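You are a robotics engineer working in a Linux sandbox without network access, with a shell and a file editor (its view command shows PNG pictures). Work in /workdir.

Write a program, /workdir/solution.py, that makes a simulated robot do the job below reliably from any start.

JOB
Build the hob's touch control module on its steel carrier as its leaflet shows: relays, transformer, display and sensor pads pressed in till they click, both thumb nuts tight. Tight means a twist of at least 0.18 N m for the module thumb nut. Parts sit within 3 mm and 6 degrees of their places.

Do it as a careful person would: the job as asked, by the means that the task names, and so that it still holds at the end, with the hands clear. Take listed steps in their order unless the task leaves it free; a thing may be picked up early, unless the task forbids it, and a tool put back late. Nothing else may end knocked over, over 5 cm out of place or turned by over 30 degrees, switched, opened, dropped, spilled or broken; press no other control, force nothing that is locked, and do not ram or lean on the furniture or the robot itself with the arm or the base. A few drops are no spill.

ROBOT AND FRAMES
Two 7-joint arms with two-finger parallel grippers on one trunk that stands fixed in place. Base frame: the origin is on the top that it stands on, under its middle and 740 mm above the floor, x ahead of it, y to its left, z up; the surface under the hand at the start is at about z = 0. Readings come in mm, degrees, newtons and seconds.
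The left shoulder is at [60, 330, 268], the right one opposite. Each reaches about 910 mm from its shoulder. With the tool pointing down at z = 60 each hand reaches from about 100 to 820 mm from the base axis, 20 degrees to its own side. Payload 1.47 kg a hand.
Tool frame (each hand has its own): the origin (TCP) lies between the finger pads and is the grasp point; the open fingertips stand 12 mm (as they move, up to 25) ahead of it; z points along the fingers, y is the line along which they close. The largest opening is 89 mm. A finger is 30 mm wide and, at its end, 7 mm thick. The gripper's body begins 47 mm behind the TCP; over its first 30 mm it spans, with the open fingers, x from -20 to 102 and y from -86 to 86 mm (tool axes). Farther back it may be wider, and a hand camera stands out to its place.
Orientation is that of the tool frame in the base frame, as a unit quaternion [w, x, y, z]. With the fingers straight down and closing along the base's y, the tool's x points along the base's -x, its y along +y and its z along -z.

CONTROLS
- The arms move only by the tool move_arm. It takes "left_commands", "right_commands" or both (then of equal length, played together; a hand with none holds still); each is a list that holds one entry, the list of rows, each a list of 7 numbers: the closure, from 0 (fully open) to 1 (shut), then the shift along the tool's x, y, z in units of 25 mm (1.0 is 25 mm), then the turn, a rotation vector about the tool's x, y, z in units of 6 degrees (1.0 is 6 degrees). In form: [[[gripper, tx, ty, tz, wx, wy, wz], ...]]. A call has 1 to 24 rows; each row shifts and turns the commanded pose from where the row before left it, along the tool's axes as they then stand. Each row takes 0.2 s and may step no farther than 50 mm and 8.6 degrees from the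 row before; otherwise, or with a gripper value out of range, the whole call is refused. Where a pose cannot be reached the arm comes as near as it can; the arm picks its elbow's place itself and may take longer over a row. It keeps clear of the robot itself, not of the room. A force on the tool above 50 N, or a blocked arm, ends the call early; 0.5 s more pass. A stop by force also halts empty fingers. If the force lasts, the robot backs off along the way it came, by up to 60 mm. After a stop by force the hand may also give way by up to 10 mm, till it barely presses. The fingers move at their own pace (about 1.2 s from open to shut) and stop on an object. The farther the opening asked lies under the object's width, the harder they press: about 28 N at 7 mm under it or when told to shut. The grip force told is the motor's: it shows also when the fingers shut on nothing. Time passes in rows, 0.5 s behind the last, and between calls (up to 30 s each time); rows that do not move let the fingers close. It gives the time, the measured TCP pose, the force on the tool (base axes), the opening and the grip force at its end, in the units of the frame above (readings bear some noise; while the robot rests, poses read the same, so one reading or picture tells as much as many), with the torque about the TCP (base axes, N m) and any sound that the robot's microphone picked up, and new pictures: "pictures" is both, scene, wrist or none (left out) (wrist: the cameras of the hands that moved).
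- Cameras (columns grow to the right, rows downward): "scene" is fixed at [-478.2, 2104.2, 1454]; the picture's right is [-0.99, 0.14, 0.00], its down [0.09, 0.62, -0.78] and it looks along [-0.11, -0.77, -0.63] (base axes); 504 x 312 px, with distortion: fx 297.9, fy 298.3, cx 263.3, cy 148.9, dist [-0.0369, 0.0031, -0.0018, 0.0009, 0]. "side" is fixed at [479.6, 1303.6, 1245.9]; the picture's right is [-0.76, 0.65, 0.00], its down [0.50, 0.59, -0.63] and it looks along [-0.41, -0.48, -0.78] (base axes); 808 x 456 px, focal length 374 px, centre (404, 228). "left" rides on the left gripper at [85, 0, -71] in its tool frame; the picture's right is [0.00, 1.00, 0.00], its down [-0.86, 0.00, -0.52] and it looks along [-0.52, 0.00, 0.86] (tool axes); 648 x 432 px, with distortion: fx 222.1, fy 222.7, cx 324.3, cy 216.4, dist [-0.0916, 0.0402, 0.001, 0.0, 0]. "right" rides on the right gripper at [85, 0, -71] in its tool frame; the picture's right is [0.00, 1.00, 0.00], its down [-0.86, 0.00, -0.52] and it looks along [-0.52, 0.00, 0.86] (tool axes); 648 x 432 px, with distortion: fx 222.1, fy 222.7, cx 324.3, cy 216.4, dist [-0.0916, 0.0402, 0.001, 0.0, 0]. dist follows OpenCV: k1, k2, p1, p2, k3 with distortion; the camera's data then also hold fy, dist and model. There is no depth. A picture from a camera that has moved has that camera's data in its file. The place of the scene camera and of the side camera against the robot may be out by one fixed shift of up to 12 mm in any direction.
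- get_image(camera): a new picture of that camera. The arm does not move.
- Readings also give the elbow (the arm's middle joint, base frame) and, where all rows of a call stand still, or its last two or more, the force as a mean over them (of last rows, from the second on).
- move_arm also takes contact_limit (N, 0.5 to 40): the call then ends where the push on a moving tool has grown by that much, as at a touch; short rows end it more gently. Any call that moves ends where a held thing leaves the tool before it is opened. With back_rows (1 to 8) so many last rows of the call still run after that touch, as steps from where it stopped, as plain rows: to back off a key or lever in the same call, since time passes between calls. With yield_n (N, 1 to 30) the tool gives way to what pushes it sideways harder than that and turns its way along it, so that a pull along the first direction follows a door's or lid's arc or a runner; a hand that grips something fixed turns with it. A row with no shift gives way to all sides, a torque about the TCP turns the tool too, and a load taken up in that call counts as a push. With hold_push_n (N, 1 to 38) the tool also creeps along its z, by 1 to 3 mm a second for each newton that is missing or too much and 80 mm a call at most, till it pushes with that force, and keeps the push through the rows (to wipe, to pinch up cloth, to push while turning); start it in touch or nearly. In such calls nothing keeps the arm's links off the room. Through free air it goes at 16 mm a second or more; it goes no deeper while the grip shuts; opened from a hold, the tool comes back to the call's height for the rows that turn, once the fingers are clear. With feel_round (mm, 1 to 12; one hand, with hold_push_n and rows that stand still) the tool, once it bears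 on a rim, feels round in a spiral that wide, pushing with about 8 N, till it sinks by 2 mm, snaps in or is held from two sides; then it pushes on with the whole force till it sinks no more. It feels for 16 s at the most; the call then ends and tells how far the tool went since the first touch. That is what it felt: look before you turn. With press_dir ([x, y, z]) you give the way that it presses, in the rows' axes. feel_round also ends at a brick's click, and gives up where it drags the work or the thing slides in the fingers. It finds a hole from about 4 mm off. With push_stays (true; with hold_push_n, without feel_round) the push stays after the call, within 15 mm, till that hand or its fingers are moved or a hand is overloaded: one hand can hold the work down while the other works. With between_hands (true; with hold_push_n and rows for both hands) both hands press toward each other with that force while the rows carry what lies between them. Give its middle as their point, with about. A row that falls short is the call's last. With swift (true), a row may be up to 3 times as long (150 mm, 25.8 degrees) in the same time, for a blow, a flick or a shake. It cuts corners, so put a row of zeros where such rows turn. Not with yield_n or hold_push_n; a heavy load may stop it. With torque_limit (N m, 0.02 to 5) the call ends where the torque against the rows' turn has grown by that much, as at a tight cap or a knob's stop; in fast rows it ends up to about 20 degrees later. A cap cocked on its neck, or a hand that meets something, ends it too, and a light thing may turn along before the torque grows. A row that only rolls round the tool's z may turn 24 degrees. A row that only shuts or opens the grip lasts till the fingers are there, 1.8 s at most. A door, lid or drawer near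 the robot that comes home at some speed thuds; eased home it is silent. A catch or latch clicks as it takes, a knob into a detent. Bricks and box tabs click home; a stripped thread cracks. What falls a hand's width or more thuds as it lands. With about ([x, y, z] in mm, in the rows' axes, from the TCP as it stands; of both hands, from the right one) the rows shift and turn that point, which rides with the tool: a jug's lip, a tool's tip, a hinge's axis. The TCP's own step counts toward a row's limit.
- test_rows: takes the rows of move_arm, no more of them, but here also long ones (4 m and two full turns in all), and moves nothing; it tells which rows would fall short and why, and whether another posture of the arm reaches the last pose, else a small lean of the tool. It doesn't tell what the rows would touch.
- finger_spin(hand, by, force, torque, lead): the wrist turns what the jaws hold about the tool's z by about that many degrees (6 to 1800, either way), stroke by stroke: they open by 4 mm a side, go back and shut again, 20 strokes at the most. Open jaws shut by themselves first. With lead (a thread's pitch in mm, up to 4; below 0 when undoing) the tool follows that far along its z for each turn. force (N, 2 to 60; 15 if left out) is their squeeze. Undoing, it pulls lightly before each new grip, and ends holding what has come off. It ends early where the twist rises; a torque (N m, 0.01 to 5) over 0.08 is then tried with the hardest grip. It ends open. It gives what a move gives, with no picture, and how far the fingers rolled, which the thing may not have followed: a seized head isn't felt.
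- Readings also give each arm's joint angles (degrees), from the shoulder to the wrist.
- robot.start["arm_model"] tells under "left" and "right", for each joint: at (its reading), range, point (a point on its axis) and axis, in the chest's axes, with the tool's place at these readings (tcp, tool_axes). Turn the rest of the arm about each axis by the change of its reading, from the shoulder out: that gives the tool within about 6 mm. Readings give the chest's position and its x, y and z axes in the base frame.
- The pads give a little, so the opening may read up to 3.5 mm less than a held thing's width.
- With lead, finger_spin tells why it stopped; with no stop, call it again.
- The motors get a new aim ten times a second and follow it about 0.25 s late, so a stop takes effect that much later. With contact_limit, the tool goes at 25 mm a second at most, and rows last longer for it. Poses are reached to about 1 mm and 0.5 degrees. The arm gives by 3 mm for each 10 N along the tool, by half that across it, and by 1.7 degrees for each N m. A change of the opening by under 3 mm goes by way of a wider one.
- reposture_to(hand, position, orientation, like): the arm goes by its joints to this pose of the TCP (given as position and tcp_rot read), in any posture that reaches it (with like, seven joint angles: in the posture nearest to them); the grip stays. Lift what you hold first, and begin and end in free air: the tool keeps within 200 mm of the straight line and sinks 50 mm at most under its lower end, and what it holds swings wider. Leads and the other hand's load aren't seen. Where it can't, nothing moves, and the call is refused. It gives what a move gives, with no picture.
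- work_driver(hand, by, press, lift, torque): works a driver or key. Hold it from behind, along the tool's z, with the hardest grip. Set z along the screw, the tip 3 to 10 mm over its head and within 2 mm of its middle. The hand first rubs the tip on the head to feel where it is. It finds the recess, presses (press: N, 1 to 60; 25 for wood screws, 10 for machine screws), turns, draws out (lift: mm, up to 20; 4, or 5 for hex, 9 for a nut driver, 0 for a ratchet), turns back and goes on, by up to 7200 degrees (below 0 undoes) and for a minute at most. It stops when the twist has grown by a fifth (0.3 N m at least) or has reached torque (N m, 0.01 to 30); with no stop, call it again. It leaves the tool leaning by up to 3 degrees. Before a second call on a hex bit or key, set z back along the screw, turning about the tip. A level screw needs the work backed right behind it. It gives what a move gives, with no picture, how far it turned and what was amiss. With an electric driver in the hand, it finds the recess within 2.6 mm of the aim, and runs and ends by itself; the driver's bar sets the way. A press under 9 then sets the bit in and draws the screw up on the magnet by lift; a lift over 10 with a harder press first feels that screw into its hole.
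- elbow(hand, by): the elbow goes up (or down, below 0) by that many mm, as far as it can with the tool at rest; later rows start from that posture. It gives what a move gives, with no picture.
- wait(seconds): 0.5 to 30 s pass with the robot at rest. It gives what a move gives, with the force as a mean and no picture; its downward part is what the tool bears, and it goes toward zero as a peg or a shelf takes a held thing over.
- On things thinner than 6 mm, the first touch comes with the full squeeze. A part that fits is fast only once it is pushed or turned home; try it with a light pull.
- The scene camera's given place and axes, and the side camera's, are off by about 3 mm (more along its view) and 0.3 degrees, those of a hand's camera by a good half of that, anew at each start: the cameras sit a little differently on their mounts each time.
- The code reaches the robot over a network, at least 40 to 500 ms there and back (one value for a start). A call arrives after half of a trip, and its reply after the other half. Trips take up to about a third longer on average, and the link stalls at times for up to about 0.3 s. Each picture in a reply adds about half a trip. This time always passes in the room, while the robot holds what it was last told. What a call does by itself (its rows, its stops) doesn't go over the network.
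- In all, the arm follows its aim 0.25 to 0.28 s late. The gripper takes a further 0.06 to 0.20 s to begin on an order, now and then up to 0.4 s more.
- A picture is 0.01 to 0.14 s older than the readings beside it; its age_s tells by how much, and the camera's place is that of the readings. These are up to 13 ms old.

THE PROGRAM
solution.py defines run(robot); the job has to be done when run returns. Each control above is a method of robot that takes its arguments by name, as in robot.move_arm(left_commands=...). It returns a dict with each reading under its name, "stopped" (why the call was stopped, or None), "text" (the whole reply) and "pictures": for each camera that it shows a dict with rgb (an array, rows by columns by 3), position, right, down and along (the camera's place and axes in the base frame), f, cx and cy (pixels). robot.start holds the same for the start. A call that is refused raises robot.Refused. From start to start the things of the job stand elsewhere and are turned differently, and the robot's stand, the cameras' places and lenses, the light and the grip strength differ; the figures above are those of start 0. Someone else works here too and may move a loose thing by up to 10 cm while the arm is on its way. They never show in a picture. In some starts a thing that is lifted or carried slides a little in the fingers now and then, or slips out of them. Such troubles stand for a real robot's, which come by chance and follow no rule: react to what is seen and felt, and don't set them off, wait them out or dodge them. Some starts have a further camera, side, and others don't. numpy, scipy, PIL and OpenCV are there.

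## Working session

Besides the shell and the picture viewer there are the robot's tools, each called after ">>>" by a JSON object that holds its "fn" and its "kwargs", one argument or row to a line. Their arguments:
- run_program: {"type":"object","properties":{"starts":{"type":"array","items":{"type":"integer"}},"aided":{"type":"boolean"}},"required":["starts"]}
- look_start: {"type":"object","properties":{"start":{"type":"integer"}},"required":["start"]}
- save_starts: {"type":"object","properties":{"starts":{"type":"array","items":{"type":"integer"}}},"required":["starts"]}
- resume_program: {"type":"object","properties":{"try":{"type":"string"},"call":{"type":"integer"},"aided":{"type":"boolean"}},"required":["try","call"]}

Start 0 reads:
t: 0.0
left_position: [377.9, 101.9, 304.3]
left_tcp_rot: [0.0, 0.0, 1.0, 0.0]
left_wrist_force: [-0.1, 0.4, -0.4]
left_torque: [-0.01, -0.01, 0.0]
left_finger_gap: 88.7
left_grasp_force: 0.0
left_joint angles: [50.8, -17.5, -13.1, 121.7, -4.0, 75.4, -140.7]
left_elbow: [45.5, 367.1, 564.0]
right_position: [416.4, -201.7, 276.4]
right_tcp_rot: [0.0, 0.0, 1.0, 0.0]
right_wrist_force: [0.5, 0.1, -0.4]
right_torque: [-0.01, 0.0, 0.01]
right_finger_gap: 88.7
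right_grasp_force: 0.0
right_joint angles: [34.6, -19.6, -12.9, 128.1, -4.6, 71.1, -156.2]
right_elbow: [26.0, -367.6, 561.8]
chest position: [-0.1, -0.0, 267.9]
chest axes: [[1.0, 0.0004, 0.0], [-0.0004, 1.0, 0.0], [0.0, 0.0, 1.0]]
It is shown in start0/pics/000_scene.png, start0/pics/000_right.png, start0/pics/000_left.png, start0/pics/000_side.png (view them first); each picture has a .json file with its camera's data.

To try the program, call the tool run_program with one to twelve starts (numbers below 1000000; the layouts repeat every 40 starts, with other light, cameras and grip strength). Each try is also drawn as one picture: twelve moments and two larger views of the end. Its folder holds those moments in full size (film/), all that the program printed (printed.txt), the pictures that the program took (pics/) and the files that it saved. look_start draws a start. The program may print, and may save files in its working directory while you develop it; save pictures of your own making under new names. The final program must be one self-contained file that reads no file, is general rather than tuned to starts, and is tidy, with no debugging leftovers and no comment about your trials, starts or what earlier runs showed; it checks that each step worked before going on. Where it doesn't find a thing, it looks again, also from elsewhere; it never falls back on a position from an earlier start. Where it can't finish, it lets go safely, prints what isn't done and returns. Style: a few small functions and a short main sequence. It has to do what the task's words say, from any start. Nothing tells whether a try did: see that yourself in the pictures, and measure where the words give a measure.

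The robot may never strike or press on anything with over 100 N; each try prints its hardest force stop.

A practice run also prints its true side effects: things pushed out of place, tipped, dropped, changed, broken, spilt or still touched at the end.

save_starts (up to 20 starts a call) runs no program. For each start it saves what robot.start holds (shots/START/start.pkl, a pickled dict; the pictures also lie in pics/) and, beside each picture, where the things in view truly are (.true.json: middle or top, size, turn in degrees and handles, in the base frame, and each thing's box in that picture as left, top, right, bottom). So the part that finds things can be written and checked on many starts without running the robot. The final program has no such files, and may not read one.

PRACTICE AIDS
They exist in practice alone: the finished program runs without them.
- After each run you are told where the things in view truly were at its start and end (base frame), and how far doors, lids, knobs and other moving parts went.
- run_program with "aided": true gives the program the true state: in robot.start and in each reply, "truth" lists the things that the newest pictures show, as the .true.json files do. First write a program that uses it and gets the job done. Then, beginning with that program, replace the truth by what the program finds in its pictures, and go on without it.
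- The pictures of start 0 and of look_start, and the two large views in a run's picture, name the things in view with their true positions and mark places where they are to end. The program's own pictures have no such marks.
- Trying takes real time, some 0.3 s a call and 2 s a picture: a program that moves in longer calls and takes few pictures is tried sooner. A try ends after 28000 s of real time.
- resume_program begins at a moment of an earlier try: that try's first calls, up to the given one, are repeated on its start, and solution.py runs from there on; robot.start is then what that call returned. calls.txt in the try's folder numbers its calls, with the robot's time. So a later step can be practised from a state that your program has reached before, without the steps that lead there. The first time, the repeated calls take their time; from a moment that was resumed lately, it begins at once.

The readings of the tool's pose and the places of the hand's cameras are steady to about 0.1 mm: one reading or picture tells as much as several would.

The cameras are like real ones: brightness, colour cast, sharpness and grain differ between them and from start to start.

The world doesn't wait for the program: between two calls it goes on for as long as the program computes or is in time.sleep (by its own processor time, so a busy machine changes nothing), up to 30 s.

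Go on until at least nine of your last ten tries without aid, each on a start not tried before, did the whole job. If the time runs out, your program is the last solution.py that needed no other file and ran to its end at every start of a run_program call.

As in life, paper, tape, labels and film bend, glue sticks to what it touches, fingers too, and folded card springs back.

```bash
cd /workdir && ls -laR . | head -50 && cat start0/pics/*.json
```

```text
.:
total 16
drwxr-xr-x  4 agent agent 4096 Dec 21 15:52 .
drwxr-xr-x 22 root  root  4096 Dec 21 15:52 ..
drwxr-xr-x  2 agent agent 4096 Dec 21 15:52 pics
drwxr-xr-x  3 agent agent 4096 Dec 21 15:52 start0

./pics:
total 8
drwxr-xr-x 2 agent agent 4096 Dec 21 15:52 .
drwxr-xr-x 4 agent agent 4096 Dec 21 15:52 ..

./start0:
total 12
drwxr-xr-x 3 agent agent 4096 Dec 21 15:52 .
drwxr-xr-x 4 agent agent 4096 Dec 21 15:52 ..
drwxr-xr-x 2 agent agent 4096 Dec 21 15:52 pics

./start0/pics:
total 1584
drwxr-xr-x 2 agent agent   4096 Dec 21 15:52 .
drwxr-xr-x 3 agent agent   4096 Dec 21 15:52 ..
-rw-r--r-- 1 agent agent    266 Jan  1  1970 000_left.json
-rw-r--r-- 1 agent agent 391944 Jan  1  1970 000_left.png
-rw-r--r-- 1 agent agent    265 Jan  1  1970 000_right.json
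-rw-r--r-- 1 agent agent 355326 Jan  1  1970 000_right.png
-rw-r--r-- 1 agent agent    277 Jan  1  1970 000_scene.json
-rw-r--r-- 1 agent agent 240815 Jan  1  1970 000_scene.png
-rw-r--r-- 1 agent agent    195 Jan  1  1970 000_side.json
-rw-r--r-- 1 agent agent 604211 Jan  1  1970 000_side.png
{"position": [293.9, 102.3, 374.8], "right": [0.0006, 1.0, 0.0004], "down": [0.8551, -0.0007, 0.5186], "along": [0.5186, 0.0001, -0.8551], "f": 222.1, "cx": 324.3, "cy": 216.4, "fy": 222.7, "dist": [-0.0916, 0.0402, 0.001, 0.0, 0], "model": "radial", "age_s": 0.046}{"position": [331.7, -201.8, 347.0], "right": [0.0005, 1.0, 0.0003], "down": [0.8548, -0.0006, 0.5189], "along": [0.5189, -0.0, -0.8548], "f": 222.1, "cx": 324.3, "cy": 216.4, "fy": 222.7, "dist": [-0.0916, 0.0402, 0.001, 0.0, 0], "model": "radial", "age_s": 0.055}{"position": [-478.2, 2104.2, 1454.0], "right": [-0.9901, 0.1403, 0.0], "down": [0.0878, 0.6194, -0.7802], "along": [-0.1095, -0.7725, -0.6255], "f": 297.9, "cx": 263.3, "cy": 148.9, "fy": 298.3, "dist": [-0.0369, 0.0031, -0.0018, 0.0009, 0], "model": "radial", "age_s": 0.028}{"position": [479.6, 1303.6, 1245.9], "right": [-0.7601, 0.6498, 0.0], "down": [0.5044, 0.59, -0.6305], "along": [-0.4097, -0.4792, -0.7762], "f": 373.5, "cx": 404.0, "cy": 228.0, "age_s": 0.031}
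```

View /workdir/start0/pics/000_scene.png

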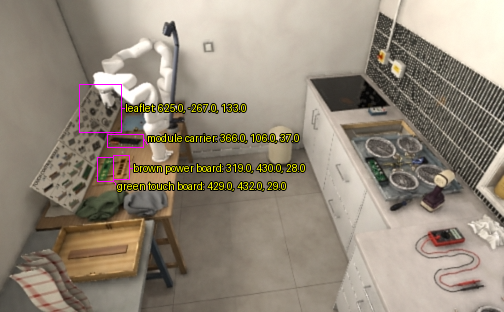

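View /workdir/start0/pics/000_right.png

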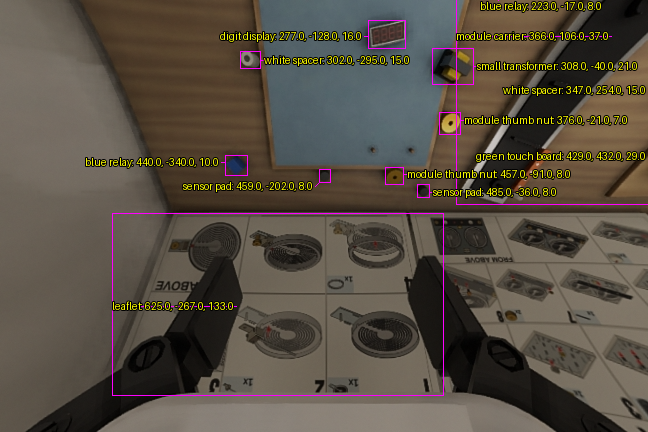

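View /workdir/start0/pics/000_left.png

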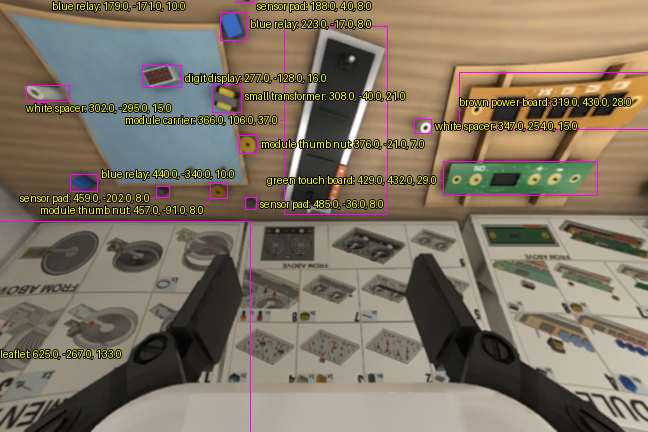

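View /workdir/start0/pics/000_side.png

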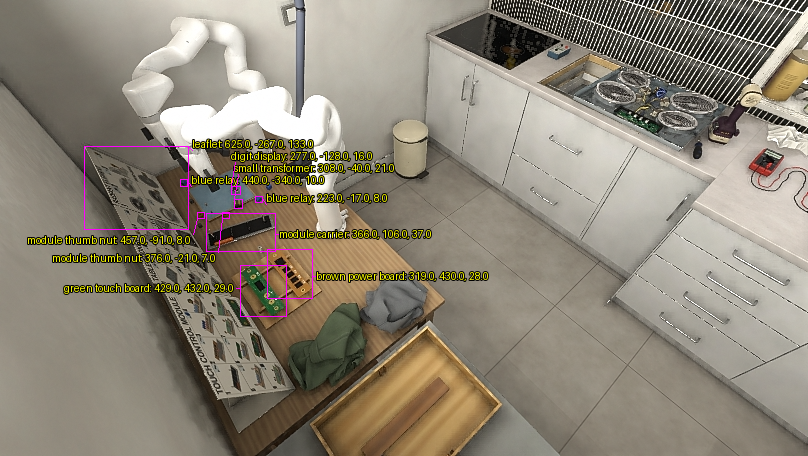

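>>> {"fn": "save_starts", "kwargs": {
  "starts": [0,1,2,3,4,5,6,7,8,9,10,11,12,13,14,15,16,17,18,19]
}}

```text
shots/0: start.pkl, pics/000_scene.true.json, pics/000_right.true.json, pics/000_left.true.json, pics/000_side.true.json
shots/1: start.pkl, pics/000_scene.true.json, pics/000_right.true.json, pics/000_left.true.json, pics/000_side.true.json
shots/2: start.pkl, pics/000_scene.true.json, pics/000_right.true.json, pics/000_left.true.json, pics/000_side.true.json
shots/3: start.pkl, pics/000_scene.true.json, pics/000_right.true.json, pics/000_left.true.json, pics/000_side.true.json
shots/4: start.pkl, pics/000_scene.true.json, pics/000_right.true.json, pics/000_left.true.json, pics/000_side.true.json
shots/5: start.pkl, pics/000_scene.true.json, pics/000_right.true.json, pics/000_left.true.json, pics/000_side.true.json
shots/6: start.pkl, pics/000_scene.true.json, pics/000_right.true.json, pics/000_left.true.json, pics/000_side.true.json
shots/7: start.pkl, pics/000_scene.true.json, pics/000_right.true.json, pics/000_left.true.json, pics/000_side.true.json
shots/8: start.pkl, pics/000_scene.true.json, pics/000_right.true.json, pics/000_left.true.json, pics/000_side.true.json
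shots/9: start.pkl, pics/000_scene.true.json, pics/000_right.true.json, pics/000_left.true.json, pics/000_side.true.json
shots/10: start.pkl, pics/000_scene.true.json, pics/000_right.true.json, pics/000_left.true.json, pics/000_side.true.json
shots/11: start.pkl, pics/000_scene.true.json, pics/000_right.true.json, pics/000_left.true.json, pics/000_side.true.json
shots/12: start.pkl, pics/000_scene.true.json, pics/000_right.true.json, pics/000_left.true.json, pics/000_side.true.json
shots/13: start.pkl, pics/000_scene.true.json, pics/000_right.true.json, pics/000_left.true.json, pics/000_side.true.json
shots/14: start.pkl, pics/000_scene.true.json, pics/000_right.true.json, pics/000_left.true.json, pics/000_side.true.json
shots/15: start.pkl, pics/000_scene.true.json, pics/000_right.true.json, pics/000_left.true.json, pics/000_side.true.json
shots/16: start.pkl, pics/000_scene.true.json, pics/000_right.true.json, pics/000_left.true.json, pics/000_side.true.json
shots/17: start.pkl, pics/000_scene.true.json, pics/000_right.true.json, pics/000_left.true.json, pics/000_side.true.json
shots/18: start.pkl, pics/000_scene.true.json, pics/000_right.true.json, pics/000_left.true.json, pics/000_side.true.json
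shots/19: start.pkl, pics/000_scene.true.json, pics/000_right.true.json, pics/000_left.true.json, pics/000_side.true.json
```

>>> {"fn": "look_start", "kwargs": {
  "start": 1
}}

```text
t: 0.0
left_position: [400.2, 232.3, 316.7]
left_tcp_rot: [0.001, -0.001, 1.0, 0.0]
left_wrist_force: [-0.4, -0.2, -1.0]
left_torque: [0.02, -0.04, 0.0]
left_finger_gap: 88.8
left_grasp_force: 0.1
left_joint angles: [82.2, -41.9, -47.0, 124.2, -29.3, 87.6, -135.0]
left_elbow: [77.6, 502.2, 510.6]
right_position: [384.7, -71.8, 310.4]
right_tcp_rot: [0.0, 0.0, 1.0, 0.0]
right_wrist_force: [-0.8, 0.0, 0.0]
right_torque: [-0.01, 0.0, 0.01]
right_finger_gap: 89.0
right_grasp_force: 0.1
right_joint angles: [40.8, -12.5, -2.1, 116.6, -0.5, 75.9, -141.2]
right_elbow: [54.6, -340.4, 563.7]
chest position: [-0.0, -0.1, 267.9]
chest axes: [[1.0, 0.0004, 0.0], [-0.0004, 1.0, 0.0], [0.0, 0.0, 1.0]]
pictures: runs/002_start1/pics/000_scene.png, runs/002_start1/pics/000_right.png, runs/002_start1/pics/000_left.png, runs/002_start1/pics/000_side.png
```

```bash
cd /workdir && cat shots/0/pics/000_left.true.json; echo; cat shots/0/pics/000_scene.true.json; echo; python3 -c "
import pickle
d=pickle.load(open('shots/0/start.pkl','rb'))
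for k,v in d.items():
    if k=='pictures':
        for c,p in v.items(): print(c,{a:(b if a!='rgb' else b.shape) for a,b in p.items()})
    else: print(k,':',v)
"; nproc; free -g; python3 -V; pip list 2>/dev/null
```

```text
{"time_s": 0.0, "things": [{"name": "module carrier", "centre": [366.0, 106.0, 37.0], "size": [270.0, 90.0, 74.0], "yaw": 164.0, "tilt": 0, "foot_top_z": [0.0, 74.0], "box": [284, 26, 387, 214]}, {"name": "brown power board", "centre": [319.0, 430.0, 28.0], "size": [240.0, 56.0, 7.0], "yaw": -89.0, "tilt": 0, "foot_top_z": [24.0, 31.0], "box": [459, 72, 677, 129]}, {"name": "green touch board", "centre": [429.0, 432.0, 29.0], "size": [240.0, 56.0, 10.0], "yaw": -89.0, "tilt": 0, "foot_top_z": [24.0, 34.0], "box": [443, 161, 597, 195]}, {"name": "white spacer", "centre": [347.0, 254.0, 15.0], "size": [15.0, 15.0, 30.0], "yaw": 169.0, "tilt": 0, "foot_top_z": [0.0, 30.0], "box": [414, 119, 431, 133]}, {"name": "white spacer", "centre": [302.0, -295.0, 15.0], "size": [15.0, 15.0, 30.0], "yaw": 32.0, "tilt": 0, "foot_top_z": [0.0, 30.0], "box": [26, 85, 69, 101]}, {"name": "blue relay", "centre": [179.0, -171.0, 10.0], "size": [16.0, 22.0, 20.0], "yaw": -115.0, "tilt": 0, "foot_top_z": [0.0, 20.0], "box": [52, -69, 103, -12]}, {"name": "blue relay", "centre": [440.0, -340.0, 10.0], "size": [16.0, 22.0, 20.0], "yaw": -56.0, "tilt": 0, "foot_top_z": [0.0, 20.0], "box": [70, 174, 97, 191]}, {"name": "blue relay", "centre": [223.0, -17.0, 8.0], "size": [16.0, 22.0, 20.0], "yaw": -161.0, "tilt": 90, "foot_top_z": [0.0, 16.0], "box": [220, 12, 246, 40]}, {"name": "small transformer", "centre": [308.0, -40.0, 21.0], "size": [32.0, 28.0, 24.0], "yaw": 69.0, "tilt": 10, "foot_top_z": [6.0, 36.0], "box": [212, 84, 241, 112]}, {"name": "digit display", "centre":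 [277.0, -128.0, 16.0], "size": [40.0, 18.0, 14.0], "yaw": -79.0, "tilt": 0, "foot_top_z": [9.0, 23.0], "box": [142, 65, 181, 87]}, {"name": "sensor pad", "centre": [188.0, 4.0, 8.0], "size": [16.0, 16.0, 15.0], "yaw": -71.0, "tilt": 0, "foot_top_z": [0.0, 15.0], "box": [236, -23, 253, 2]}, {"name": "sensor pad", "centre": [459.0, -202.0, 8.0], "size": [16.0, 16.0, 15.0], "yaw": -55.0, "tilt": 0, "foot_top_z": [0.0, 15.0], "box": [156, 186, 169, 197]}, {"name": "sensor pad", "centre": [485.0, -36.0, 8.0], "size": [16.0, 16.0, 15.0], "yaw": 101.0, "tilt": 0, "foot_top_z": [0.0, 15.0], "box": [245, 197, 256, 209]}, {"name": "module thumb nut", "centre": [457.0, -91.0, 8.0], "size": [26.0, 26.0, 14.0], "yaw": 168.0, "tilt": 12, "foot_top_z": [-2.0, 18.0], "box": [210, 183, 227, 198]}, {"name": "module thumb nut", "centre": [376.0, -21.0, 7.0], "size": [26.0, 26.0, 14.0], "yaw": 13.0, "tilt": 0, "foot_top_z": [0.0, 14.0], "box": [239, 135, 257, 153]}, {"name": "leaflet", "centre": [625.0, -267.0, 133.0], "size": [420.0, 193.0, 265.0], "yaw": -90.0, "tilt": 0, "foot_top_z": [0.0, 265.0], "box": [-198, 221, 250, 490]}]}
{"time_s": 0.0, "things": [{"name": "module carrier", "centre": [366.0, 106.0, 37.0], "size": [270.0, 90.0, 74.0], "yaw": 164.0, "tilt": 0, "foot_top_z": [0.0, 74.0], "box": [107, 134, 143, 147]}, {"name": "brown power board", "centre": [319.0, 430.0, 28.0], "size": [240.0, 56.0, 7.0], "yaw": -89.0, "tilt": 0, "foot_top_z": [24.0, 31.0], "box": [113, 155, 129, 179]}, {"name": "green touch board", "centre": [429.0, 432.0, 29.0], "size": [240.0, 56.0, 10.0], "yaw": -89.0, "tilt": 0, "foot_top_z": [24.0, 34.0], "box": [97, 157, 113, 181]}, {"name": "white spacer", "centre": [347.0, 254.0, 15.0], "size": [15.0, 15.0, 30.0], "yaw": 169.0, "tilt": 0, "foot_top_z": [0.0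, 30.0]}, {"name": "white spacer", "centre": [302.0, -295.0, 15.0], "size": [15.0, 15.0, 30.0], "yaw": 32.0, "tilt": 0, "foot_top_z": [0.0, 30.0]}, {"name": "blue relay", "centre": [179.0, -171.0, 10.0], "size": [16.0, 22.0, 20.0], "yaw": -115.0, "tilt": 0, "foot_top_z": [0.0, 20.0]}, {"name": "blue relay", "centre": [440.0, -340.0, 10.0], "size": [16.0, 22.0, 20.0], "yaw": -56.0, "tilt": 0, "foot_top_z": [0.0, 20.0]}, {"name": "blue relay", "centre": [223.0, -17.0, 8.0], "size": [16.0, 22.0, 20.0], "yaw": -161.0, "tilt": 90, "foot_top_z": [0.0, 16.0]}, {"name": "small transformer", "centre": [308.0, -40.0, 21.0], "size": [32.0, 28.0, 24.0], "yaw": 69.0, "tilt": 10, "foot_top_z": [6.0, 36.0]}, {"name": "digit display", "centre": [277.0, -128.0, 16.0], "size": [40.0, 18.0, 14.0], "yaw": -79.0, "tilt": 0, "foot_top_z": [9.0, 23.0]}, {"name": "sensor pad", "centre": [188.0, 4.0, 8.0], "size": [16.0, 16.0, 15.0], "yaw": -71.0, "tilt": 0, "foot_top_z": [0.0, 15.0]}, {"name": "sensor pad", "centre": [459.0, -202.0, 8.0], "size": [16.0, 16.0, 15.0], "yaw": -55.0, "tilt": 0, "foot_top_z": [0.0, 15.0]}, {"name": "sensor pad", "centre": [485.0, -36.0, 8.0], "size": [16.0, 16.0, 15.0], "yaw": 101.0, "tilt": 0, "foot_top_z": [0.0, 15.0]}, {"name": "module thumb nut", "centre": [457.0, -91.0, 8.0], "size": [26.0, 26.0, 14.0], "yaw": 168.0, "tilt": 12, "foot_top_z": [-2.0, 18.0]}, {"name": "module thumb nut", "centre": [376.0, -21.0, 7.0], "size": [26.0, 26.0, 14.0], "yaw": 13.0, "tilt": 0, "foot_top_z": [0.0, 14.0]}, {"name": "leaflet", "centre": [625.0, -267.0, 133.0], "size": [420.0, 193.0, 265.0], "yaw": -90.0, "tilt": 0, "foot_top_z": [0.0, 265.0], "box": [79, 84, 121, 132]}]}
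stopped : None
text : t: 0.0
left_position: [377.9, 101.9, 304.3]
left_tcp_rot: [0.0, 0.0, 1.0, 0.0]
left_wrist_force: [-0.1, 0.4, -0.4]
left_torque: [-0.01, -0.01, 0.0]
left_finger_gap: 88.7
left_grasp_force: 0.0
left_joint angles: [50.8, -17.5, -13.1, 121.7, -4.0, 75.4, -140.7]
left_elbow: [45.5, 367.1, 564.0]
right_position: [416.4, -201.7, 276.4]
right_tcp_rot: [0.0, 0.0, 1.0, 0.0]
right_wrist_force: [0.5, 0.1, -0.4]
right_torque: [-0.01, 0.0, 0.01]
right_finger_gap: 88.7
right_grasp_force: 0.0
right_joint angles: [34.6, -19.6, -12.9, 128.1, -4.6, 71.1, -156.2]
right_elbow: [26.0, -367.6, 561.8]
chest position: [-0.1, -0.0, 267.9]
chest axes: [[1.0, 0.0004, 0.0], [-0.0004, 1.0, 0.0], [0.0, 0.0, 1.0]]
t : 0.0
left_position : [377.9, 101.9, 304.3]
left_tcp_rot : [0.0, 0.0, 1.0, 0.0]
left_wrist_force : [-0.1, 0.4, -0.4]
left_torque : [-0.01, -0.01, 0.0]
left_finger_gap : 88.7
left_grasp_force : 0.0
left_joint angles : [50.8, -17.5, -13.1, 121.7, -4.0, 75.4, -140.7]
left_elbow : [45.5, 367.1, 564.0]
right_position : [416.4, -201.7, 276.4]
right_tcp_rot : [0.0, 0.0, 1.0, 0.0]
right_wrist_force : [0.5, 0.1, -0.4]
right_torque : [-0.01, 0.0, 0.01]
right_finger_gap : 88.7
right_grasp_force : 0.0
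right_joint angles : [34.6, -19.6, -12.9, 128.1, -4.6, 71.1, -156.2]
right_elbow : [26.0, -367.6, 561.8]
chest position : [-0.1, -0.0, 267.9]
chest axes : [[1.0, 0.0004, 0.0], [-0.0004, 1.0, 0.0], [0.0, 0.0, 1.0]]
scene {'position': array([-478.2, 2104.2, 1454. ]), 'right': array([-0.9901,  0.1403,  0.    ]), 'down': array([ 0.0878,  0.6194, -0.7802]), 'along': array([-0.1095, -0.7725, -0.6255]), 'f': 297.9, 'cx': 263.3, 'cy': 148.9, 'fy': 298.3, 'dist': array([-0.0369,  0.0031, -0.0018,  0.0009,  0.    ]), 'model': 'radial', 'age_s': 0.028, 'rgb': (312, 504, 3)}
right {'position': array([ 331.7, -201.8,  347. ]), 'right': array([5.e-04, 1.e+00, 3.e-04]), 'down': array([ 8.548e-01, -6.000e-04,  5.189e-01]), 'along': array([ 0.5189, -0.    , -0.8548]), 'f': 222.1, 'cx': 324.3, 'cy': 216.4, 'fy': 222.7, 'dist': array([-0.0916,  0.0402,  0.001 ,  0.    ,  0.    ]), 'model': 'radial', 'age_s': 0.055, 'rgb': (432, 648, 3)}
left {'position': array([293.9, 102.3, 374.8]), 'right': array([6.e-04, 1.e+00, 4.e-04]), 'down': array([ 8.551e-01, -7.000e-04,  5.186e-01]), 'along': array([ 5.186e-01,  1.000e-04, -8.551e-01]), 'f': 222.1, 'cx': 324.3, 'cy': 216.4, 'fy': 222.7, 'dist': array([-0.0916,  0.0402,  0.001 ,  0.    ,  0.    ]), 'model': 'radial', 'age_s': 0.046, 'rgb': (432, 648, 3)}
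side {'position': array([ 479.6, 1303.6, 1245.9]), 'right': array([-0.7601,  0.6498,  0.    ]), 'down': array([ 0.5044,  0.59  , -0.6305]), 'along': array([-0.4097, -0.4792, -0.7762]), 'f': 373.5, 'cx': 404.0, 'cy': 228.0, 'age_s': 0.031, 'rgb': (456, 808, 3)}
arm_model : {'left': {'at': [50.84, -17.5, -13.13, 121.7, -4.04, 75.41, -140.67], 'range': [[-175.0, 175.0], [-116.0, 118.0], [-175.0, 175.0], [-3.0, 181.0], [-175.0, 175.0], [-95.0, 178.0], [-175.0, 175.0]], 'point': [[60.0, 330.0, 0.0], [60.0, 330.0, 0.0], [4.4, 398.3, 279.5], [44.4, 368.0, 294.9], [319.4, 149.9, 283.4], [319.4, 149.9, 283.4], [378.2, 101.8, 186.3]], 'axis': [[0.0, 0.0, -1.0], [0.7753, 0.6315, 0.0], [0.1899, -0.2331, -0.9537], [0.6183, 0.783, -0.0683], [-0.7487, 0.6131, 0.252], [0.6336, 0.7737, -0.0001], [0.0001, 0.0, 1.0]], 'slides': [False, False, False, False, False, False, False], 'tcp': [378.1, 101.8, 36.5], 'tool_axes': [[-1.0, -0.0003, 0.0001], [-0.0003, 1.0, 0.0], [-0.0001, 0.0, -1.0]]}, 'right': {'at': [34.56, -19.65, -12.9, 128.15, -4.55, 71.1, -156.16], 'range': [[-175.0, 175.0], [-116.0, 118.0], [-175.0, 175.0], [-3.0, 181.0], [-175.0, 175.0], [-95.0, 178.0], [-175.0, 175.0]], 'point': [[60.0, -330.0, 0.0], [60.0, -330.0, 0.0], [-21.1, -385.9, 276.0], [25.2, -368.2, 293.2], [346.9, -232.6, 255.3], [346.9, -232.6, 255.3], [416.4, -201.9, 158.3]], 'axis': [[0.0, 0.0, 1.0], [-0.5672, 0.8236, 0.0], [-0.2769, -0.1907, 0.9418], [-0.3797, 0.9221, 0.0751], [0.8652, 0.3827, -0.324], [-0.4045, 0.9145, 0.0], [0.0, 0.0, -1.0]], 'slides': [False, False, False, False, False, False, False], 'tcp': [416.4, -201.9, 8.5], 'tool_axes': [[-1.0, -0.0004, 0.0], [-0.0004, 1.0, 0.0], [0.0, 0.0, -1.0]]}}
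2
               total        used        free      shared  buff/cache   available
Mem:               3           0           3           0           0           3
Swap:              0           0           0
Python 3.13.15
```

View /workdir/runs/002_start1/pics/000_left.png

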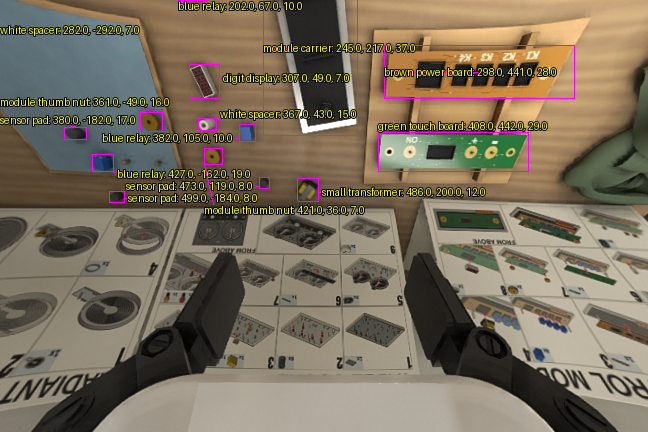

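View /workdir/runs/002_start1/pics/000_side.png

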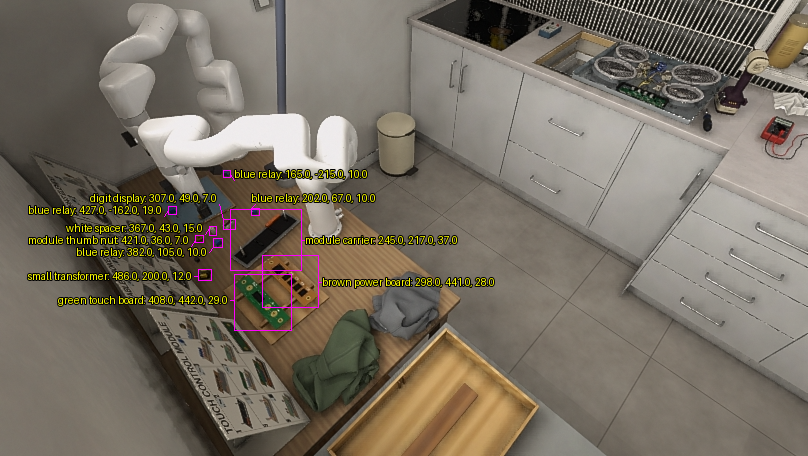

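>>> {"fn": "save_starts", "kwargs": {
  "starts": [20,21,22,23,24,25,26,27,28,29,30,31,32,33,34,35,36,37,38,39]
}}

```text
shots/20: start.pkl, pics/000_scene.true.json, pics/000_right.true.json, pics/000_left.true.json, pics/000_side.true.json
shots/21: start.pkl, pics/000_scene.true.json, pics/000_right.true.json, pics/000_left.true.json, pics/000_side.true.json
shots/22: start.pkl, pics/000_scene.true.json, pics/000_right.true.json, pics/000_left.true.json, pics/000_side.true.json
shots/23: start.pkl, pics/000_scene.true.json, pics/000_right.true.json, pics/000_left.true.json, pics/000_side.true.json
shots/24: start.pkl, pics/000_scene.true.json, pics/000_right.true.json, pics/000_left.true.json, pics/000_side.true.json
shots/25: start.pkl, pics/000_scene.true.json, pics/000_right.true.json, pics/000_left.true.json, pics/000_side.true.json
shots/26: start.pkl, pics/000_scene.true.json, pics/000_right.true.json, pics/000_left.true.json, pics/000_side.true.json
shots/27: start.pkl, pics/000_scene.true.json, pics/000_right.true.json, pics/000_left.true.json, pics/000_side.true.json
shots/28: start.pkl, pics/000_scene.true.json, pics/000_right.true.json, pics/000_left.true.json, pics/000_side.true.json
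shots/29: start.pkl, pics/000_scene.true.json, pics/000_right.true.json, pics/000_left.true.json, pics/000_side.true.json
shots/30: start.pkl, pics/000_scene.true.json, pics/000_right.true.json, pics/000_left.true.json, pics/000_side.true.json
shots/31: start.pkl, pics/000_scene.true.json, pics/000_right.true.json, pics/000_left.true.json, pics/000_side.true.json
shots/32: start.pkl, pics/000_scene.true.json, pics/000_right.true.json, pics/000_left.true.json, pics/000_side.true.json
shots/33: start.pkl, pics/000_scene.true.json, pics/000_right.true.json, pics/000_left.true.json, pics/000_side.true.json
shots/34: start.pkl, pics/000_scene.true.json, pics/000_right.true.json, pics/000_left.true.json, pics/000_side.true.json
shots/35: start.pkl, pics/000_scene.true.json, pics/000_right.true.json, pics/000_left.true.json, pics/000_side.true.json
shots/36: start.pkl, pics/000_scene.true.json, pics/000_right.true.json, pics/000_left.true.json, pics/000_side.true.json
shots/37: start.pkl, pics/000_scene.true.json, pics/000_right.true.json, pics/000_left.true.json, pics/000_side.true.json
shots/38: start.pkl, pics/000_scene.true.json, pics/000_right.true.json, pics/000_left.true.json, pics/000_side.true.json
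shots/39: start.pkl, pics/000_scene.true.json, pics/000_right.true.json, pics/000_left.true.json, pics/000_side.true.json
```

```bash
cd /workdir && mkdir -p dev && cat > dev/alltruth.py <<'E'
import json,glob,pickle,sys
def truth(s):
    out=[]
    for f in sorted(glob.glob(f'/workdir/shots/{s}/pics/*.true.json')):
        for t in json.load(open(f))['things']:
            if not any(o['name']==t['name'] and o['centre']==t['centre'] for o in out): out.append(t)
    return out
if __name__=='__main__':
    from collections import defaultdict
    by=defaultdict(list)
    for s in range(40):
        T=truth(s)
        for t in T: by[t['name']].append((s,t))
    for n,l in by.items():
        print(n,len(l),l[0][1]['size'])
        if n in sys.argv[1:]:
            for s,t in l: print('  ',s,t['centre'],t['yaw'],t['tilt'],t['foot_top_z'],t['size'])
E
python3 dev/alltruth.py "module carrier" "brown power board" "green touch board" leaflet; python3 -c "import numpy,scipy,cv2,PIL;print(numpy.__version__,scipy.__version__,cv2.__version__,PIL.__version__)"; python3 -c "import matplotlib" ; python3 -c "import torch"; python3 -c "import sklearn"; which gcc g++
```

```text
module carrier 40 [270.0, 90.0, 74.0]
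   0 [366.0, 106.0, 37.0] 164.0 0 [0.0, 74.0] [270.0, 90.0, 74.0]
   1 [245.0, 217.0, 37.0] 10.0 0 [0.0, 74.0] [270.0, 90.0, 74.0]
   2 [293.0, -58.0, 37.0] -34.0 0 [0.0, 74.0] [270.0, 90.0, 74.0]
   3 [276.0, -60.0, 37.0] -91.0 0 [0.0, 74.0] [270.0, 90.0, 74.0]
   4 [179.0, -165.0, 37.0] -90.0 0 [0.0, 74.0] [270.0, 90.0, 74.0]
   5 [260.0, 139.0, 37.0] -107.0 0 [0.0, 74.0] [270.0, 90.0, 74.0]
   6 [279.0, 135.0, 37.0] -90.0 0 [0.0, 74.0] [270.0, 90.0, 74.0]
   7 [175.0, 130.0, 37.0] -91.0 0 [0.0, 74.0] [270.0, 90.0, 74.0]
   8 [279.0, 135.0, 37.0] -90.0 0 [0.0, 74.0] [270.0, 90.0, 74.0]
   9 [155.0, 200.0, 37.0] -180.0 0 [0.0, 74.0] [270.0, 90.0, 74.0]
   10 [214.0, 151.0, 37.0] -142.0 0 [0.0, 74.0] [270.0, 90.0, 74.0]
   11 [97.0, 152.0, 37.0] 18.0 0 [0.0, 74.0] [270.0, 90.0, 74.0]
   12 [279.0, 135.0, 37.0] -90.0 0 [0.0, 74.0] [270.0, 90.0, 74.0]
   13 [279.0, 85.0, 37.0] -90.0 0 [0.0, 74.0] [270.0, 90.0, 74.0]
   14 [245.0, 156.0, 37.0] 169.0 0 [0.0, 74.0] [270.0, 90.0, 74.0]
   15 [304.0, 213.0, 37.0] 13.0 0 [0.0, 74.0] [270.0, 90.0, 74.0]
   16 [295.0, -32.0, 37.0] 175.0 0 [0.0, 74.0] [270.0, 90.0, 74.0]
   17 [367.0, 93.0, 37.0] 81.0 0 [0.0, 74.0] [270.0, 90.0, 74.0]
   18 [276.0, 152.0, 37.0] -91.0 0 [0.0, 74.0] [270.0, 90.0, 74.0]
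   19 [328.0, 155.0, 37.0] -177.0 0 [0.0, 74.0] [270.0, 90.0, 74.0]
   20 [276.0, 125.0, 37.0] -92.0 0 [0.0, 74.0] [270.0, 90.0, 74.0]
   21 [191.0, 137.0, 37.0] 5.0 0 [0.0, 74.0] [270.0, 90.0, 74.0]
   22 [244.0, 80.0, 37.0] 13.0 0 [0.0, 74.0] [270.0, 90.0, 74.0]
   23 [251.0, 108.0, 37.0] 3.0 0 [0.0, 74.0] [270.0, 90.0, 74.0]
   24 [279.0, 35.0, 37.0] -90.0 0 [0.0, 74.0] [270.0, 90.0, 74.0]
   25 [222.0, 179.0, 37.0] 169.0 0 [0.0, 74.0] [270.0, 90.0, 74.0]
   26 [279.0, 85.0, 37.0] -90.0 0 [0.0, 74.0] [270.0, 90.0, 74.0]
   27 [214.0, 76.0, 37.0] -174.0 0 [0.0, 74.0] [270.0, 90.0, 74.0]
   28 [225.0, 93.0, 37.0] -165.0 0 [0.0, 74.0] [270.0, 90.0, 74.0]
   29 [153.0, 201.0, 37.0] 6.0 0 [0.0, 74.0] [270.0, 90.0, 74.0]
   30 [269.0, 148.0, 37.0] -91.0 0 [0.0, 74.0] [270.0, 90.0, 74.0]
   31 [138.0, 105.0, 37.0] -93.0 0 [0.0, 74.0] [270.0, 90.0, 74.0]
   32 [221.0, 30.0, 37.0] -1.0 0 [0.0, 74.0] [270.0, 90.0, 74.0]
   33 [355.0, 162.0, 37.0] -8.0 0 [0.0, 74.0] [270.0, 90.0, 74.0]
   34 [248.0, 110.0, 37.0] 149.0 0 [0.0, 74.0] [270.0, 90.0, 74.0]
   35 [303.0, -120.0, 37.0] 80.0 0 [0.0, 74.0] [270.0, 90.0, 74.0]
   36 [282.0, 125.0, 37.0] 4.0 0 [0.0, 74.0] [270.0, 90.0, 74.0]
   37 [194.0, 145.0, 37.0] -77.0 0 [0.0, 74.0] [270.0, 90.0, 74.0]
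   38 [402.0, 105.0, 37.0] 92.0 0 [0.0, 74.0] [270.0, 90.0, 74.0]
   39 [261.0, -76.0, 37.0] 177.0 0 [0.0, 74.0] [270.0, 90.0, 74.0]
brown power board 40 [240.0, 56.0, 7.0]
   0 [319.0, 430.0, 28.0] -89.0 0 [24.0, 31.0] [240.0, 56.0, 7.0]
   1 [298.0, 441.0, 28.0] -89.0 0 [24.0, 31.0] [240.0, 56.0, 7.0]
   2 [283.0, 257.0, 28.0] -84.0 0 [24.0, 31.0] [240.0, 56.0, 7.0]
   3 [278.0, 248.0, 28.0] -77.0 0 [24.0, 31.0] [240.0, 56.0, 7.0]
   4 [206.0, 171.0, 28.0] -104.0 0 [24.0, 31.0] [240.0, 56.0, 7.0]
   5 [311.0, 466.0, 28.0] -91.0 0 [24.0, 31.0] [240.0, 56.0, 7.0]
   6 [291.0, 508.0, 28.0] -110.0 0 [24.0, 31.0] [240.0, 56.0, 7.0]
   7 [208.0, 433.0, 28.0] -80.0 0 [24.0, 31.0] [240.0, 56.0, 7.0]
   8 [309.0, 448.0, 28.0] -89.0 0 [24.0, 31.0] [240.0, 56.0, 7.0]
   9 [287.0, 441.0, 28.0] -81.0 0 [24.0, 31.0] [240.0, 56.0, 7.0]
   10 [287.0, 438.0, 28.0] -83.0 0 [24.0, 31.0] [240.0, 56.0, 7.0]
   11 [229.0, 430.0, 28.0] -100.0 0 [24.0, 31.0] [240.0, 56.0, 7.0]
   12 [301.0, 471.0, 28.0] -93.0 0 [24.0, 31.0] [240.0, 56.0, 7.0]
   13 [321.0, 414.0, 28.0] -88.0 0 [24.0, 31.0] [240.0, 56.0, 7.0]
   14 [302.0, 390.0, 28.0] -87.0 0 [24.0, 31.0] [240.0, 56.0, 7.0]
   15 [300.0, 491.0, 28.0] -98.0 0 [24.0, 31.0] [240.0, 56.0, 7.0]
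   16 [245.0, 295.0, 28.0] -74.0 0 [24.0, 31.0] [240.0, 56.0, 7.0]
   17 [292.0, 428.0, 28.0] -84.0 0 [24.0, 31.0] [240.0, 56.0, 7.0]
   18 [288.0, 458.0, 28.0] -83.0 0 [24.0, 31.0] [240.0, 56.0, 7.0]
   19 [305.0, 468.0, 28.0] -84.0 0 [24.0, 31.0] [240.0, 56.0, 7.0]
   20 [277.0, 457.0, 28.0] -75.0 0 [24.0, 31.0] [240.0, 56.0, 7.0]
   21 [233.0, 394.0, 28.0] -87.0 0 [24.0, 31.0] [240.0, 56.0, 7.0]
   22 [277.0, 420.0, 28.0] -99.0 0 [24.0, 31.0] [240.0, 56.0, 7.0]
   23 [294.0, 455.0, 28.0] -84.0 0 [24.0, 31.0] [240.0, 56.0, 7.0]
   24 [318.0, 375.0, 28.0] -92.0 0 [24.0, 31.0] [240.0, 56.0, 7.0]
   25 [327.0, 468.0, 28.0] -93.0 0 [24.0, 31.0] [240.0, 56.0, 7.0]
   26 [287.0, 425.0, 28.0] -93.0 0 [24.0, 31.0] [240.0, 56.0, 7.0]
   27 [280.0, 416.0, 28.0] -85.0 0 [24.0, 31.0] [240.0, 56.0, 7.0]
   28 [283.0, 372.0, 28.0] -101.0 0 [24.0, 31.0] [240.0, 56.0, 7.0]
   29 [306.0, 492.0, 28.0] -101.0 0 [24.0, 31.0] [240.0, 56.0, 7.0]
   30 [318.0, 453.0, 28.0] -94.0 0 [24.0, 31.0] [240.0, 56.0, 7.0]
   31 [330.0, 458.0, 28.0] -90.0 0 [24.0, 31.0] [240.0, 56.0, 7.0]
   32 [322.0, 400.0, 28.0] -84.0 0 [24.0, 31.0] [240.0, 56.0, 7.0]
   33 [332.0, 440.0, 28.0] -91.0 0 [24.0, 31.0] [240.0, 56.0, 7.0]
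   34 [276.0, 401.0, 28.0] -96.0 0 [24.0, 31.0] [240.0, 56.0, 7.0]
   35 [249.0, 179.0, 28.0] -90.0 0 [24.0, 31.0] [240.0, 56.0, 7.0]
   36 [321.0, 473.0, 28.0] -84.0 0 [24.0, 31.0] [240.0, 56.0, 7.0]
   37 [226.0, 480.0, 28.0] -102.0 0 [24.0, 31.0] [240.0, 56.0, 7.0]
   38 [280.0, 412.0, 28.0] -88.0 0 [24.0, 31.0] [240.0, 56.0, 7.0]
   39 [335.0, 264.0, 28.0] -89.0 0 [24.0, 31.0] [240.0, 56.0, 7.0]
green touch board 40 [240.0, 56.0, 10.0]
   0 [429.0, 432.0, 29.0] -89.0 0 [24.0, 34.0] [240.0, 56.0, 10.0]
   1 [408.0, 442.0, 29.0] -89.0 0 [24.0, 34.0] [240.0, 56.0, 10.0]
   2 [393.0, 268.0, 29.0] -84.0 0 [24.0, 34.0] [240.0, 56.0, 10.0]
   3 [385.0, 273.0, 29.0] -77.0 0 [24.0, 34.0] [240.0, 56.0, 10.0]
   4 [312.0, 145.0, 29.0] -104.0 0 [24.0, 34.0] [240.0, 56.0, 10.0]
   5 [421.0, 464.0, 29.0] -91.0 0 [24.0, 34.0] [240.0, 56.0, 10.0]
   6 [395.0, 470.0, 29.0] -110.0 0 [24.0, 34.0] [240.0, 56.0, 10.0]
   7 [316.0, 453.0, 29.0] -80.0 0 [24.0, 34.0] [240.0, 56.0, 10.0]
   8 [419.0, 450.0, 29.0] -89.0 0 [24.0, 34.0] [240.0, 56.0, 10.0]
   9 [396.0, 459.0, 29.0] -81.0 0 [24.0, 34.0] [240.0, 56.0, 10.0]
   10 [396.0, 451.0, 29.0] -83.0 0 [24.0, 34.0] [240.0, 56.0, 10.0]
   11 [338.0, 412.0, 29.0] -100.0 0 [24.0, 34.0] [240.0, 56.0, 10.0]
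   12 [410.0, 465.0, 29.0] -93.0 0 [24.0, 34.0] [240.0, 56.0, 10.0]
   13 [431.0, 417.0, 29.0] -88.0 0 [24.0, 34.0] [240.0, 56.0, 10.0]
   14 [412.0, 396.0, 29.0] -87.0 0 [24.0, 34.0] [240.0, 56.0, 10.0]
   15 [409.0, 475.0, 29.0] -98.0 0 [24.0, 34.0] [240.0, 56.0, 10.0]
   16 [351.0, 325.0, 29.0] -74.0 0 [24.0, 34.0] [240.0, 56.0, 10.0]
   17 [401.0, 439.0, 29.0] -84.0 0 [24.0, 34.0] [240.0, 56.0, 10.0]
   18 [398.0, 471.0, 29.0] -83.0 0 [24.0, 34.0] [240.0, 56.0, 10.0]
   19 [415.0, 480.0, 29.0] -84.0 0 [24.0, 34.0] [240.0, 56.0, 10.0]
   20 [383.0, 484.0, 29.0] -75.0 0 [24.0, 34.0] [240.0, 56.0, 10.0]
   21 [343.0, 400.0, 29.0] -87.0 0 [24.0, 34.0] [240.0, 56.0, 10.0]
   22 [386.0, 403.0, 29.0] -99.0 0 [24.0, 34.0] [240.0, 56.0, 10.0]
   23 [404.0, 465.0, 29.0] -84.0 0 [24.0, 34.0] [240.0, 56.0, 10.0]
   24 [428.0, 372.0, 29.0] -92.0 0 [24.0, 34.0] [240.0, 56.0, 10.0]
   25 [437.0, 461.0, 29.0] -93.0 0 [24.0, 34.0] [240.0, 56.0, 10.0]
   26 [397.0, 420.0, 29.0] -93.0 0 [24.0, 34.0] [240.0, 56.0, 10.0]
   27 [390.0, 427.0, 29.0] -85.0 0 [24.0, 34.0] [240.0, 56.0, 10.0]
   28 [391.0, 351.0, 29.0] -101.0 0 [24.0, 34.0] [240.0, 56.0, 10.0]
   29 [414.0, 471.0, 29.0] -101.0 0 [24.0, 34.0] [240.0, 56.0, 10.0]
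   30 [428.0, 445.0, 29.0] -94.0 0 [24.0, 34.0] [240.0, 56.0, 10.0]
   31 [440.0, 459.0, 29.0] -90.0 0 [24.0, 34.0] [240.0, 56.0, 10.0]
   32 [431.0, 412.0, 29.0] -84.0 0 [24.0, 34.0] [240.0, 56.0, 10.0]
   33 [442.0, 439.0, 29.0] -91.0 0 [24.0, 34.0] [240.0, 56.0, 10.0]
   34 [386.0, 389.0, 29.0] -96.0 0 [24.0, 34.0] [240.0, 56.0, 10.0]
   35 [359.0, 178.0, 29.0] -90.0 0 [24.0, 34.0] [240.0, 56.0, 10.0]
   36 [430.0, 485.0, 29.0] -84.0 0 [24.0, 34.0] [240.0, 56.0, 10.0]
   37 [334.0, 458.0, 29.0] -102.0 0 [24.0, 34.0] [240.0, 56.0, 10.0]
   38 [389.0, 417.0, 29.0] -88.0 0 [24.0, 34.0] [240.0, 56.0, 10.0]
   39 [445.0, 266.0, 29.0] -89.0 0 [24.0, 34.0] [240.0, 56.0, 10.0]
white spacer 76 [15.0, 15.0, 30.0]
blue relay 150 [16.0, 22.0, 20.0]
small transformer 39 [32.0, 28.0, 24.0]
digit display 38 [40.0, 18.0, 14.0]
sensor pad 111 [16.0, 16.0, 15.0]
module thumb nut 70 [26.0, 26.0, 14.0]
leaflet 22 [420.0, 193.0, 265.0]
   0 [625.0, -267.0, 133.0] -90.0 0 [0.0, 265.0] [420.0, 193.0, 265.0]
   3 [625.0, -467.0, 133.0] -90.0 0 [0.0, 265.0] [420.0, 193.0, 265.0]
   4 [525.0, -140.0, 133.0] -90.0 0 [0.0, 265.0] [420.0, 193.0, 265.0]
   6 [625.0, 160.0, 133.0] -90.0 0 [0.0, 265.0] [420.0, 193.0, 265.0]
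   11 [575.0, -317.0, 133.0] -90.0 0 [0.0, 265.0] [420.0, 193.0, 265.0]
   11 [575.0, 110.0, 133.0] -90.0 0 [0.0, 265.0] [420.0, 193.0, 265.0]
   13 [625.0, 110.0, 133.0] -90.0 0 [0.0, 265.0] [420.0, 193.0, 265.0]
   13 [625.0, -317.0, 133.0] -90.0 0 [0.0, 265.0] [420.0, 193.0, 265.0]
   15 [625.0, 160.0, 133.0] -90.0 0 [0.0, 265.0] [420.0, 193.0, 265.0]
   16 [575.0, 10.0, 133.0] -90.0 0 [0.0, 265.0] [420.0, 193.0, 265.0]
   18 [625.0, 160.0, 133.0] -90.0 0 [0.0, 265.0] [420.0, 193.0, 265.0]
   19 [625.0, -267.0, 133.0] -90.0 0 [0.0, 265.0] [420.0, 193.0, 265.0]
   22 [625.0, 160.0, 133.0] -90.0 0 [0.0, 265.0] [420.0, 193.0, 265.0]
   22 [625.0, -267.0, 133.0] -90.0 0 [0.0, 265.0] [420.0, 193.0, 265.0]
   24 [625.0, 60.0, 133.0] -90.0 0 [0.0, 265.0] [420.0, 193.0, 265.0]
   24 [625.0, -367.0, 133.0] -90.0 0 [0.0, 265.0] [420.0, 193.0, 265.0]
   26 [625.0, 110.0, 133.0] -90.0 0 [0.0, 265.0] [420.0, 193.0, 265.0]
   29 [625.0, -267.0, 133.0] -90.0 0 [0.0, 265.0] [420.0, 193.0, 265.0]
   33 [625.0, 160.0, 133.0] -90.0 0 [0.0, 265.0] [420.0, 193.0, 265.0]
   34 [625.0, 160.0, 133.0] -90.0 0 [0.0, 265.0] [420.0, 193.0, 265.0]
   35 [575.0, -90.0, 133.0] -90.0 0 [0.0, 265.0] [420.0, 193.0, 265.0]
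   37 [575.0, 160.0, 133.0] -90.0 0 [0.0, 265.0] [420.0, 193.0, 265.0]
kit board with a blue mat 11 [250.0, 230.0, 21.0]
ribbed kit board 3 [280.0, 230.0, 24.0]
2.3.5 1.16.1 4.12.0 12.3.0Traceback (most recent call last):
  File "<string>", line 1, in <module>
    import matplotlib
ModuleNotFoundError: No module named 'matplotlib'
Traceback (most recent call last):
  File "<string>", line 1, in <module>
    import torch
ModuleNotFoundError: No module named 'torch'
Traceback (most recent call last):
  File "<string>", line 1, in <module>
    import sklearn
ModuleNotFoundError: No module named 'sklearn'
which: no gcc in (/usr/local/sbin:/usr/local/bin:/usr/sbin:/usr/bin:/sbin:/bin)
which: no g++ in (/usr/local/sbin:/usr/local/bin:/usr/sbin:/usr/bin:/sbin:/bin)
```

```bash
cd /workdir && python3 dev/alltruth.py "white spacer" "blue relay" "small transformer" "digit display" "sensor pad" "module thumb nut" "kit board with a blue mat" "ribbed kit board" > /tmp/all.txt; python3 - <<'E'
import sys; sys.path.insert(0,'/workdir/dev')
from alltruth import truth
from collections import Counter,defaultdict
import numpy as np
by=defaultdict(list)
for s in range(40):
    for t in truth(s): by[t['name']].append((s,t))
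for n in ["white spacer","blue relay","small transformer","digit display","sensor pad","module thumb nut"]:
    l=by[n]; C=np.array([t['centre'] for s,t in l])
    print(n,len(l),C.min(0),C.max(0))
    print('  ',sorted(Counter((t['tilt'],t['foot_top_z'][0]) for s,t in l).items()))
for n in ["kit board with a blue mat","ribbed kit board"]:
    for s,t in by[n]: print(n,s,t['centre'],t['yaw'],t['size'],t['foot_top_z'])
print([sum(1 for t in truth(s) if t['name']=='blue relay') for s in range(40)])
print([sum(1 for t in truth(s) if t['name']=='sensor pad') for s in range(40)])
E
```

```text
white spacer 76 [  11. -561.    7.] [504. 254.  24.]
   [((0, 0.0), 55), ((0, 9.0), 13), ((90, -3.0), 8)]
blue relay 150 [  40. -582.    8.] [497. 195.  19.]
   [((0, 0.0), 85), ((0, 9.0), 44), ((10, 7.0), 1), ((29, 0.0), 1), ((90, 0.0), 19)]
small transformer 39 [  79. -559.   12.] [492. 239.  21.]
   [((0, 0.0), 30), ((0, 9.0), 6), ((10, 6.0), 1), ((14, 0.0), 1), ((21, 0.0), 1)]
digit display 38 [  40. -634.    7.] [488. 202.  16.]
   [((0, 0.0), 20), ((0, 9.0), 12), ((10, 5.0), 2), ((16, 0.0), 1), ((18, 0.0), 1), ((22, 0.0), 1), ((90, 0.0), 1)]
sensor pad 111 [  41. -657.    8.] [499. 249.  17.]
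   [((0, 0.0), 68), ((0, 9.0), 25), ((10, 7.0), 2), ((88, -3.0), 2), ((90, -3.0), 1), ((90, -1.0), 2), ((93, -3.0), 2), ((93, -2.0), 4), ((136, -1.0), 1), ((180, 0.0), 4)]
module thumb nut 70 [  27. -531.    7.] [488. 125.  16.]
   [((0, 0.0), 37), ((0, 9.0), 23), ((11, -2.0), 1), ((12, -2.0), 2), ((41, -7.0), 3), ((46, -7.0), 1), ((47, -7.0), 1), ((90, -5.0), 1), ((180, 0.0), 1)]
kit board with a blue mat 3 [334.0, -360.0, 11.0] -90.0 [250.0, 230.0, 21.0] [0.0, 21.0]
kit board with a blue mat 6 [334.0, -160.0, 11.0] -90.0 [250.0, 230.0, 21.0] [0.0, 21.0]
kit board with a blue mat 9 [334.0, -160.0, 11.0] -90.0 [250.0, 230.0, 21.0] [0.0, 21.0]
kit board with a blue mat 11 [284.0, -210.0, 11.0] -90.0 [250.0, 230.0, 21.0] [0.0, 21.0]
kit board with a blue mat 18 [334.0, -160.0, 11.0] -90.0 [250.0, 230.0, 21.0] [0.0, 21.0]
kit board with a blue mat 19 [334.0, -160.0, 11.0] -90.0 [250.0, 230.0, 21.0] [0.0, 21.0]
kit board with a blue mat 24 [334.0, -260.0, 11.0] -90.0 [250.0, 230.0, 21.0] [0.0, 21.0]
kit board with a blue mat 26 [334.0, -210.0, 11.0] -90.0 [250.0, 230.0, 21.0] [0.0, 21.0]
kit board with a blue mat 29 [334.0, -160.0, 11.0] -90.0 [250.0, 230.0, 21.0] [0.0, 21.0]
kit board with a blue mat 33 [334.0, -160.0, 11.0] -90.0 [250.0, 230.0, 21.0] [0.0, 21.0]
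kit board with a blue mat 34 [334.0, -160.0, 11.0] -90.0 [250.0, 230.0, 21.0] [0.0, 21.0]
ribbed kit board 13 [381.0, 416.0, 12.0] -88.0 [280.0, 230.0, 24.0] [0.0, 24.0]
ribbed kit board 18 [348.0, 465.0, 12.0] -83.0 [280.0, 230.0, 24.0] [0.0, 24.0]
ribbed kit board 35 [309.0, 178.0, 12.0] -90.0 [280.0, 230.0, 24.0] [0.0, 24.0]
[3, 4, 4, 4, 4, 4, 2, 4, 4, 4, 4, 2, 4, 3, 4, 4, 4, 4, 3, 3, 4, 4, 4, 4, 4, 4, 4, 4, 4, 4, 4, 4, 4, 3, 4, 3, 4, 4, 4, 4]
[3, 3, 3, 1, 3, 3, 3, 3, 3, 2, 3, 3, 3, 3, 3, 2, 2, 3, 2, 3, 3, 3, 3, 3, 2, 3, 2, 3, 3, 3, 3, 3, 3, 3, 2, 3, 3, 3, 3, 3]
```

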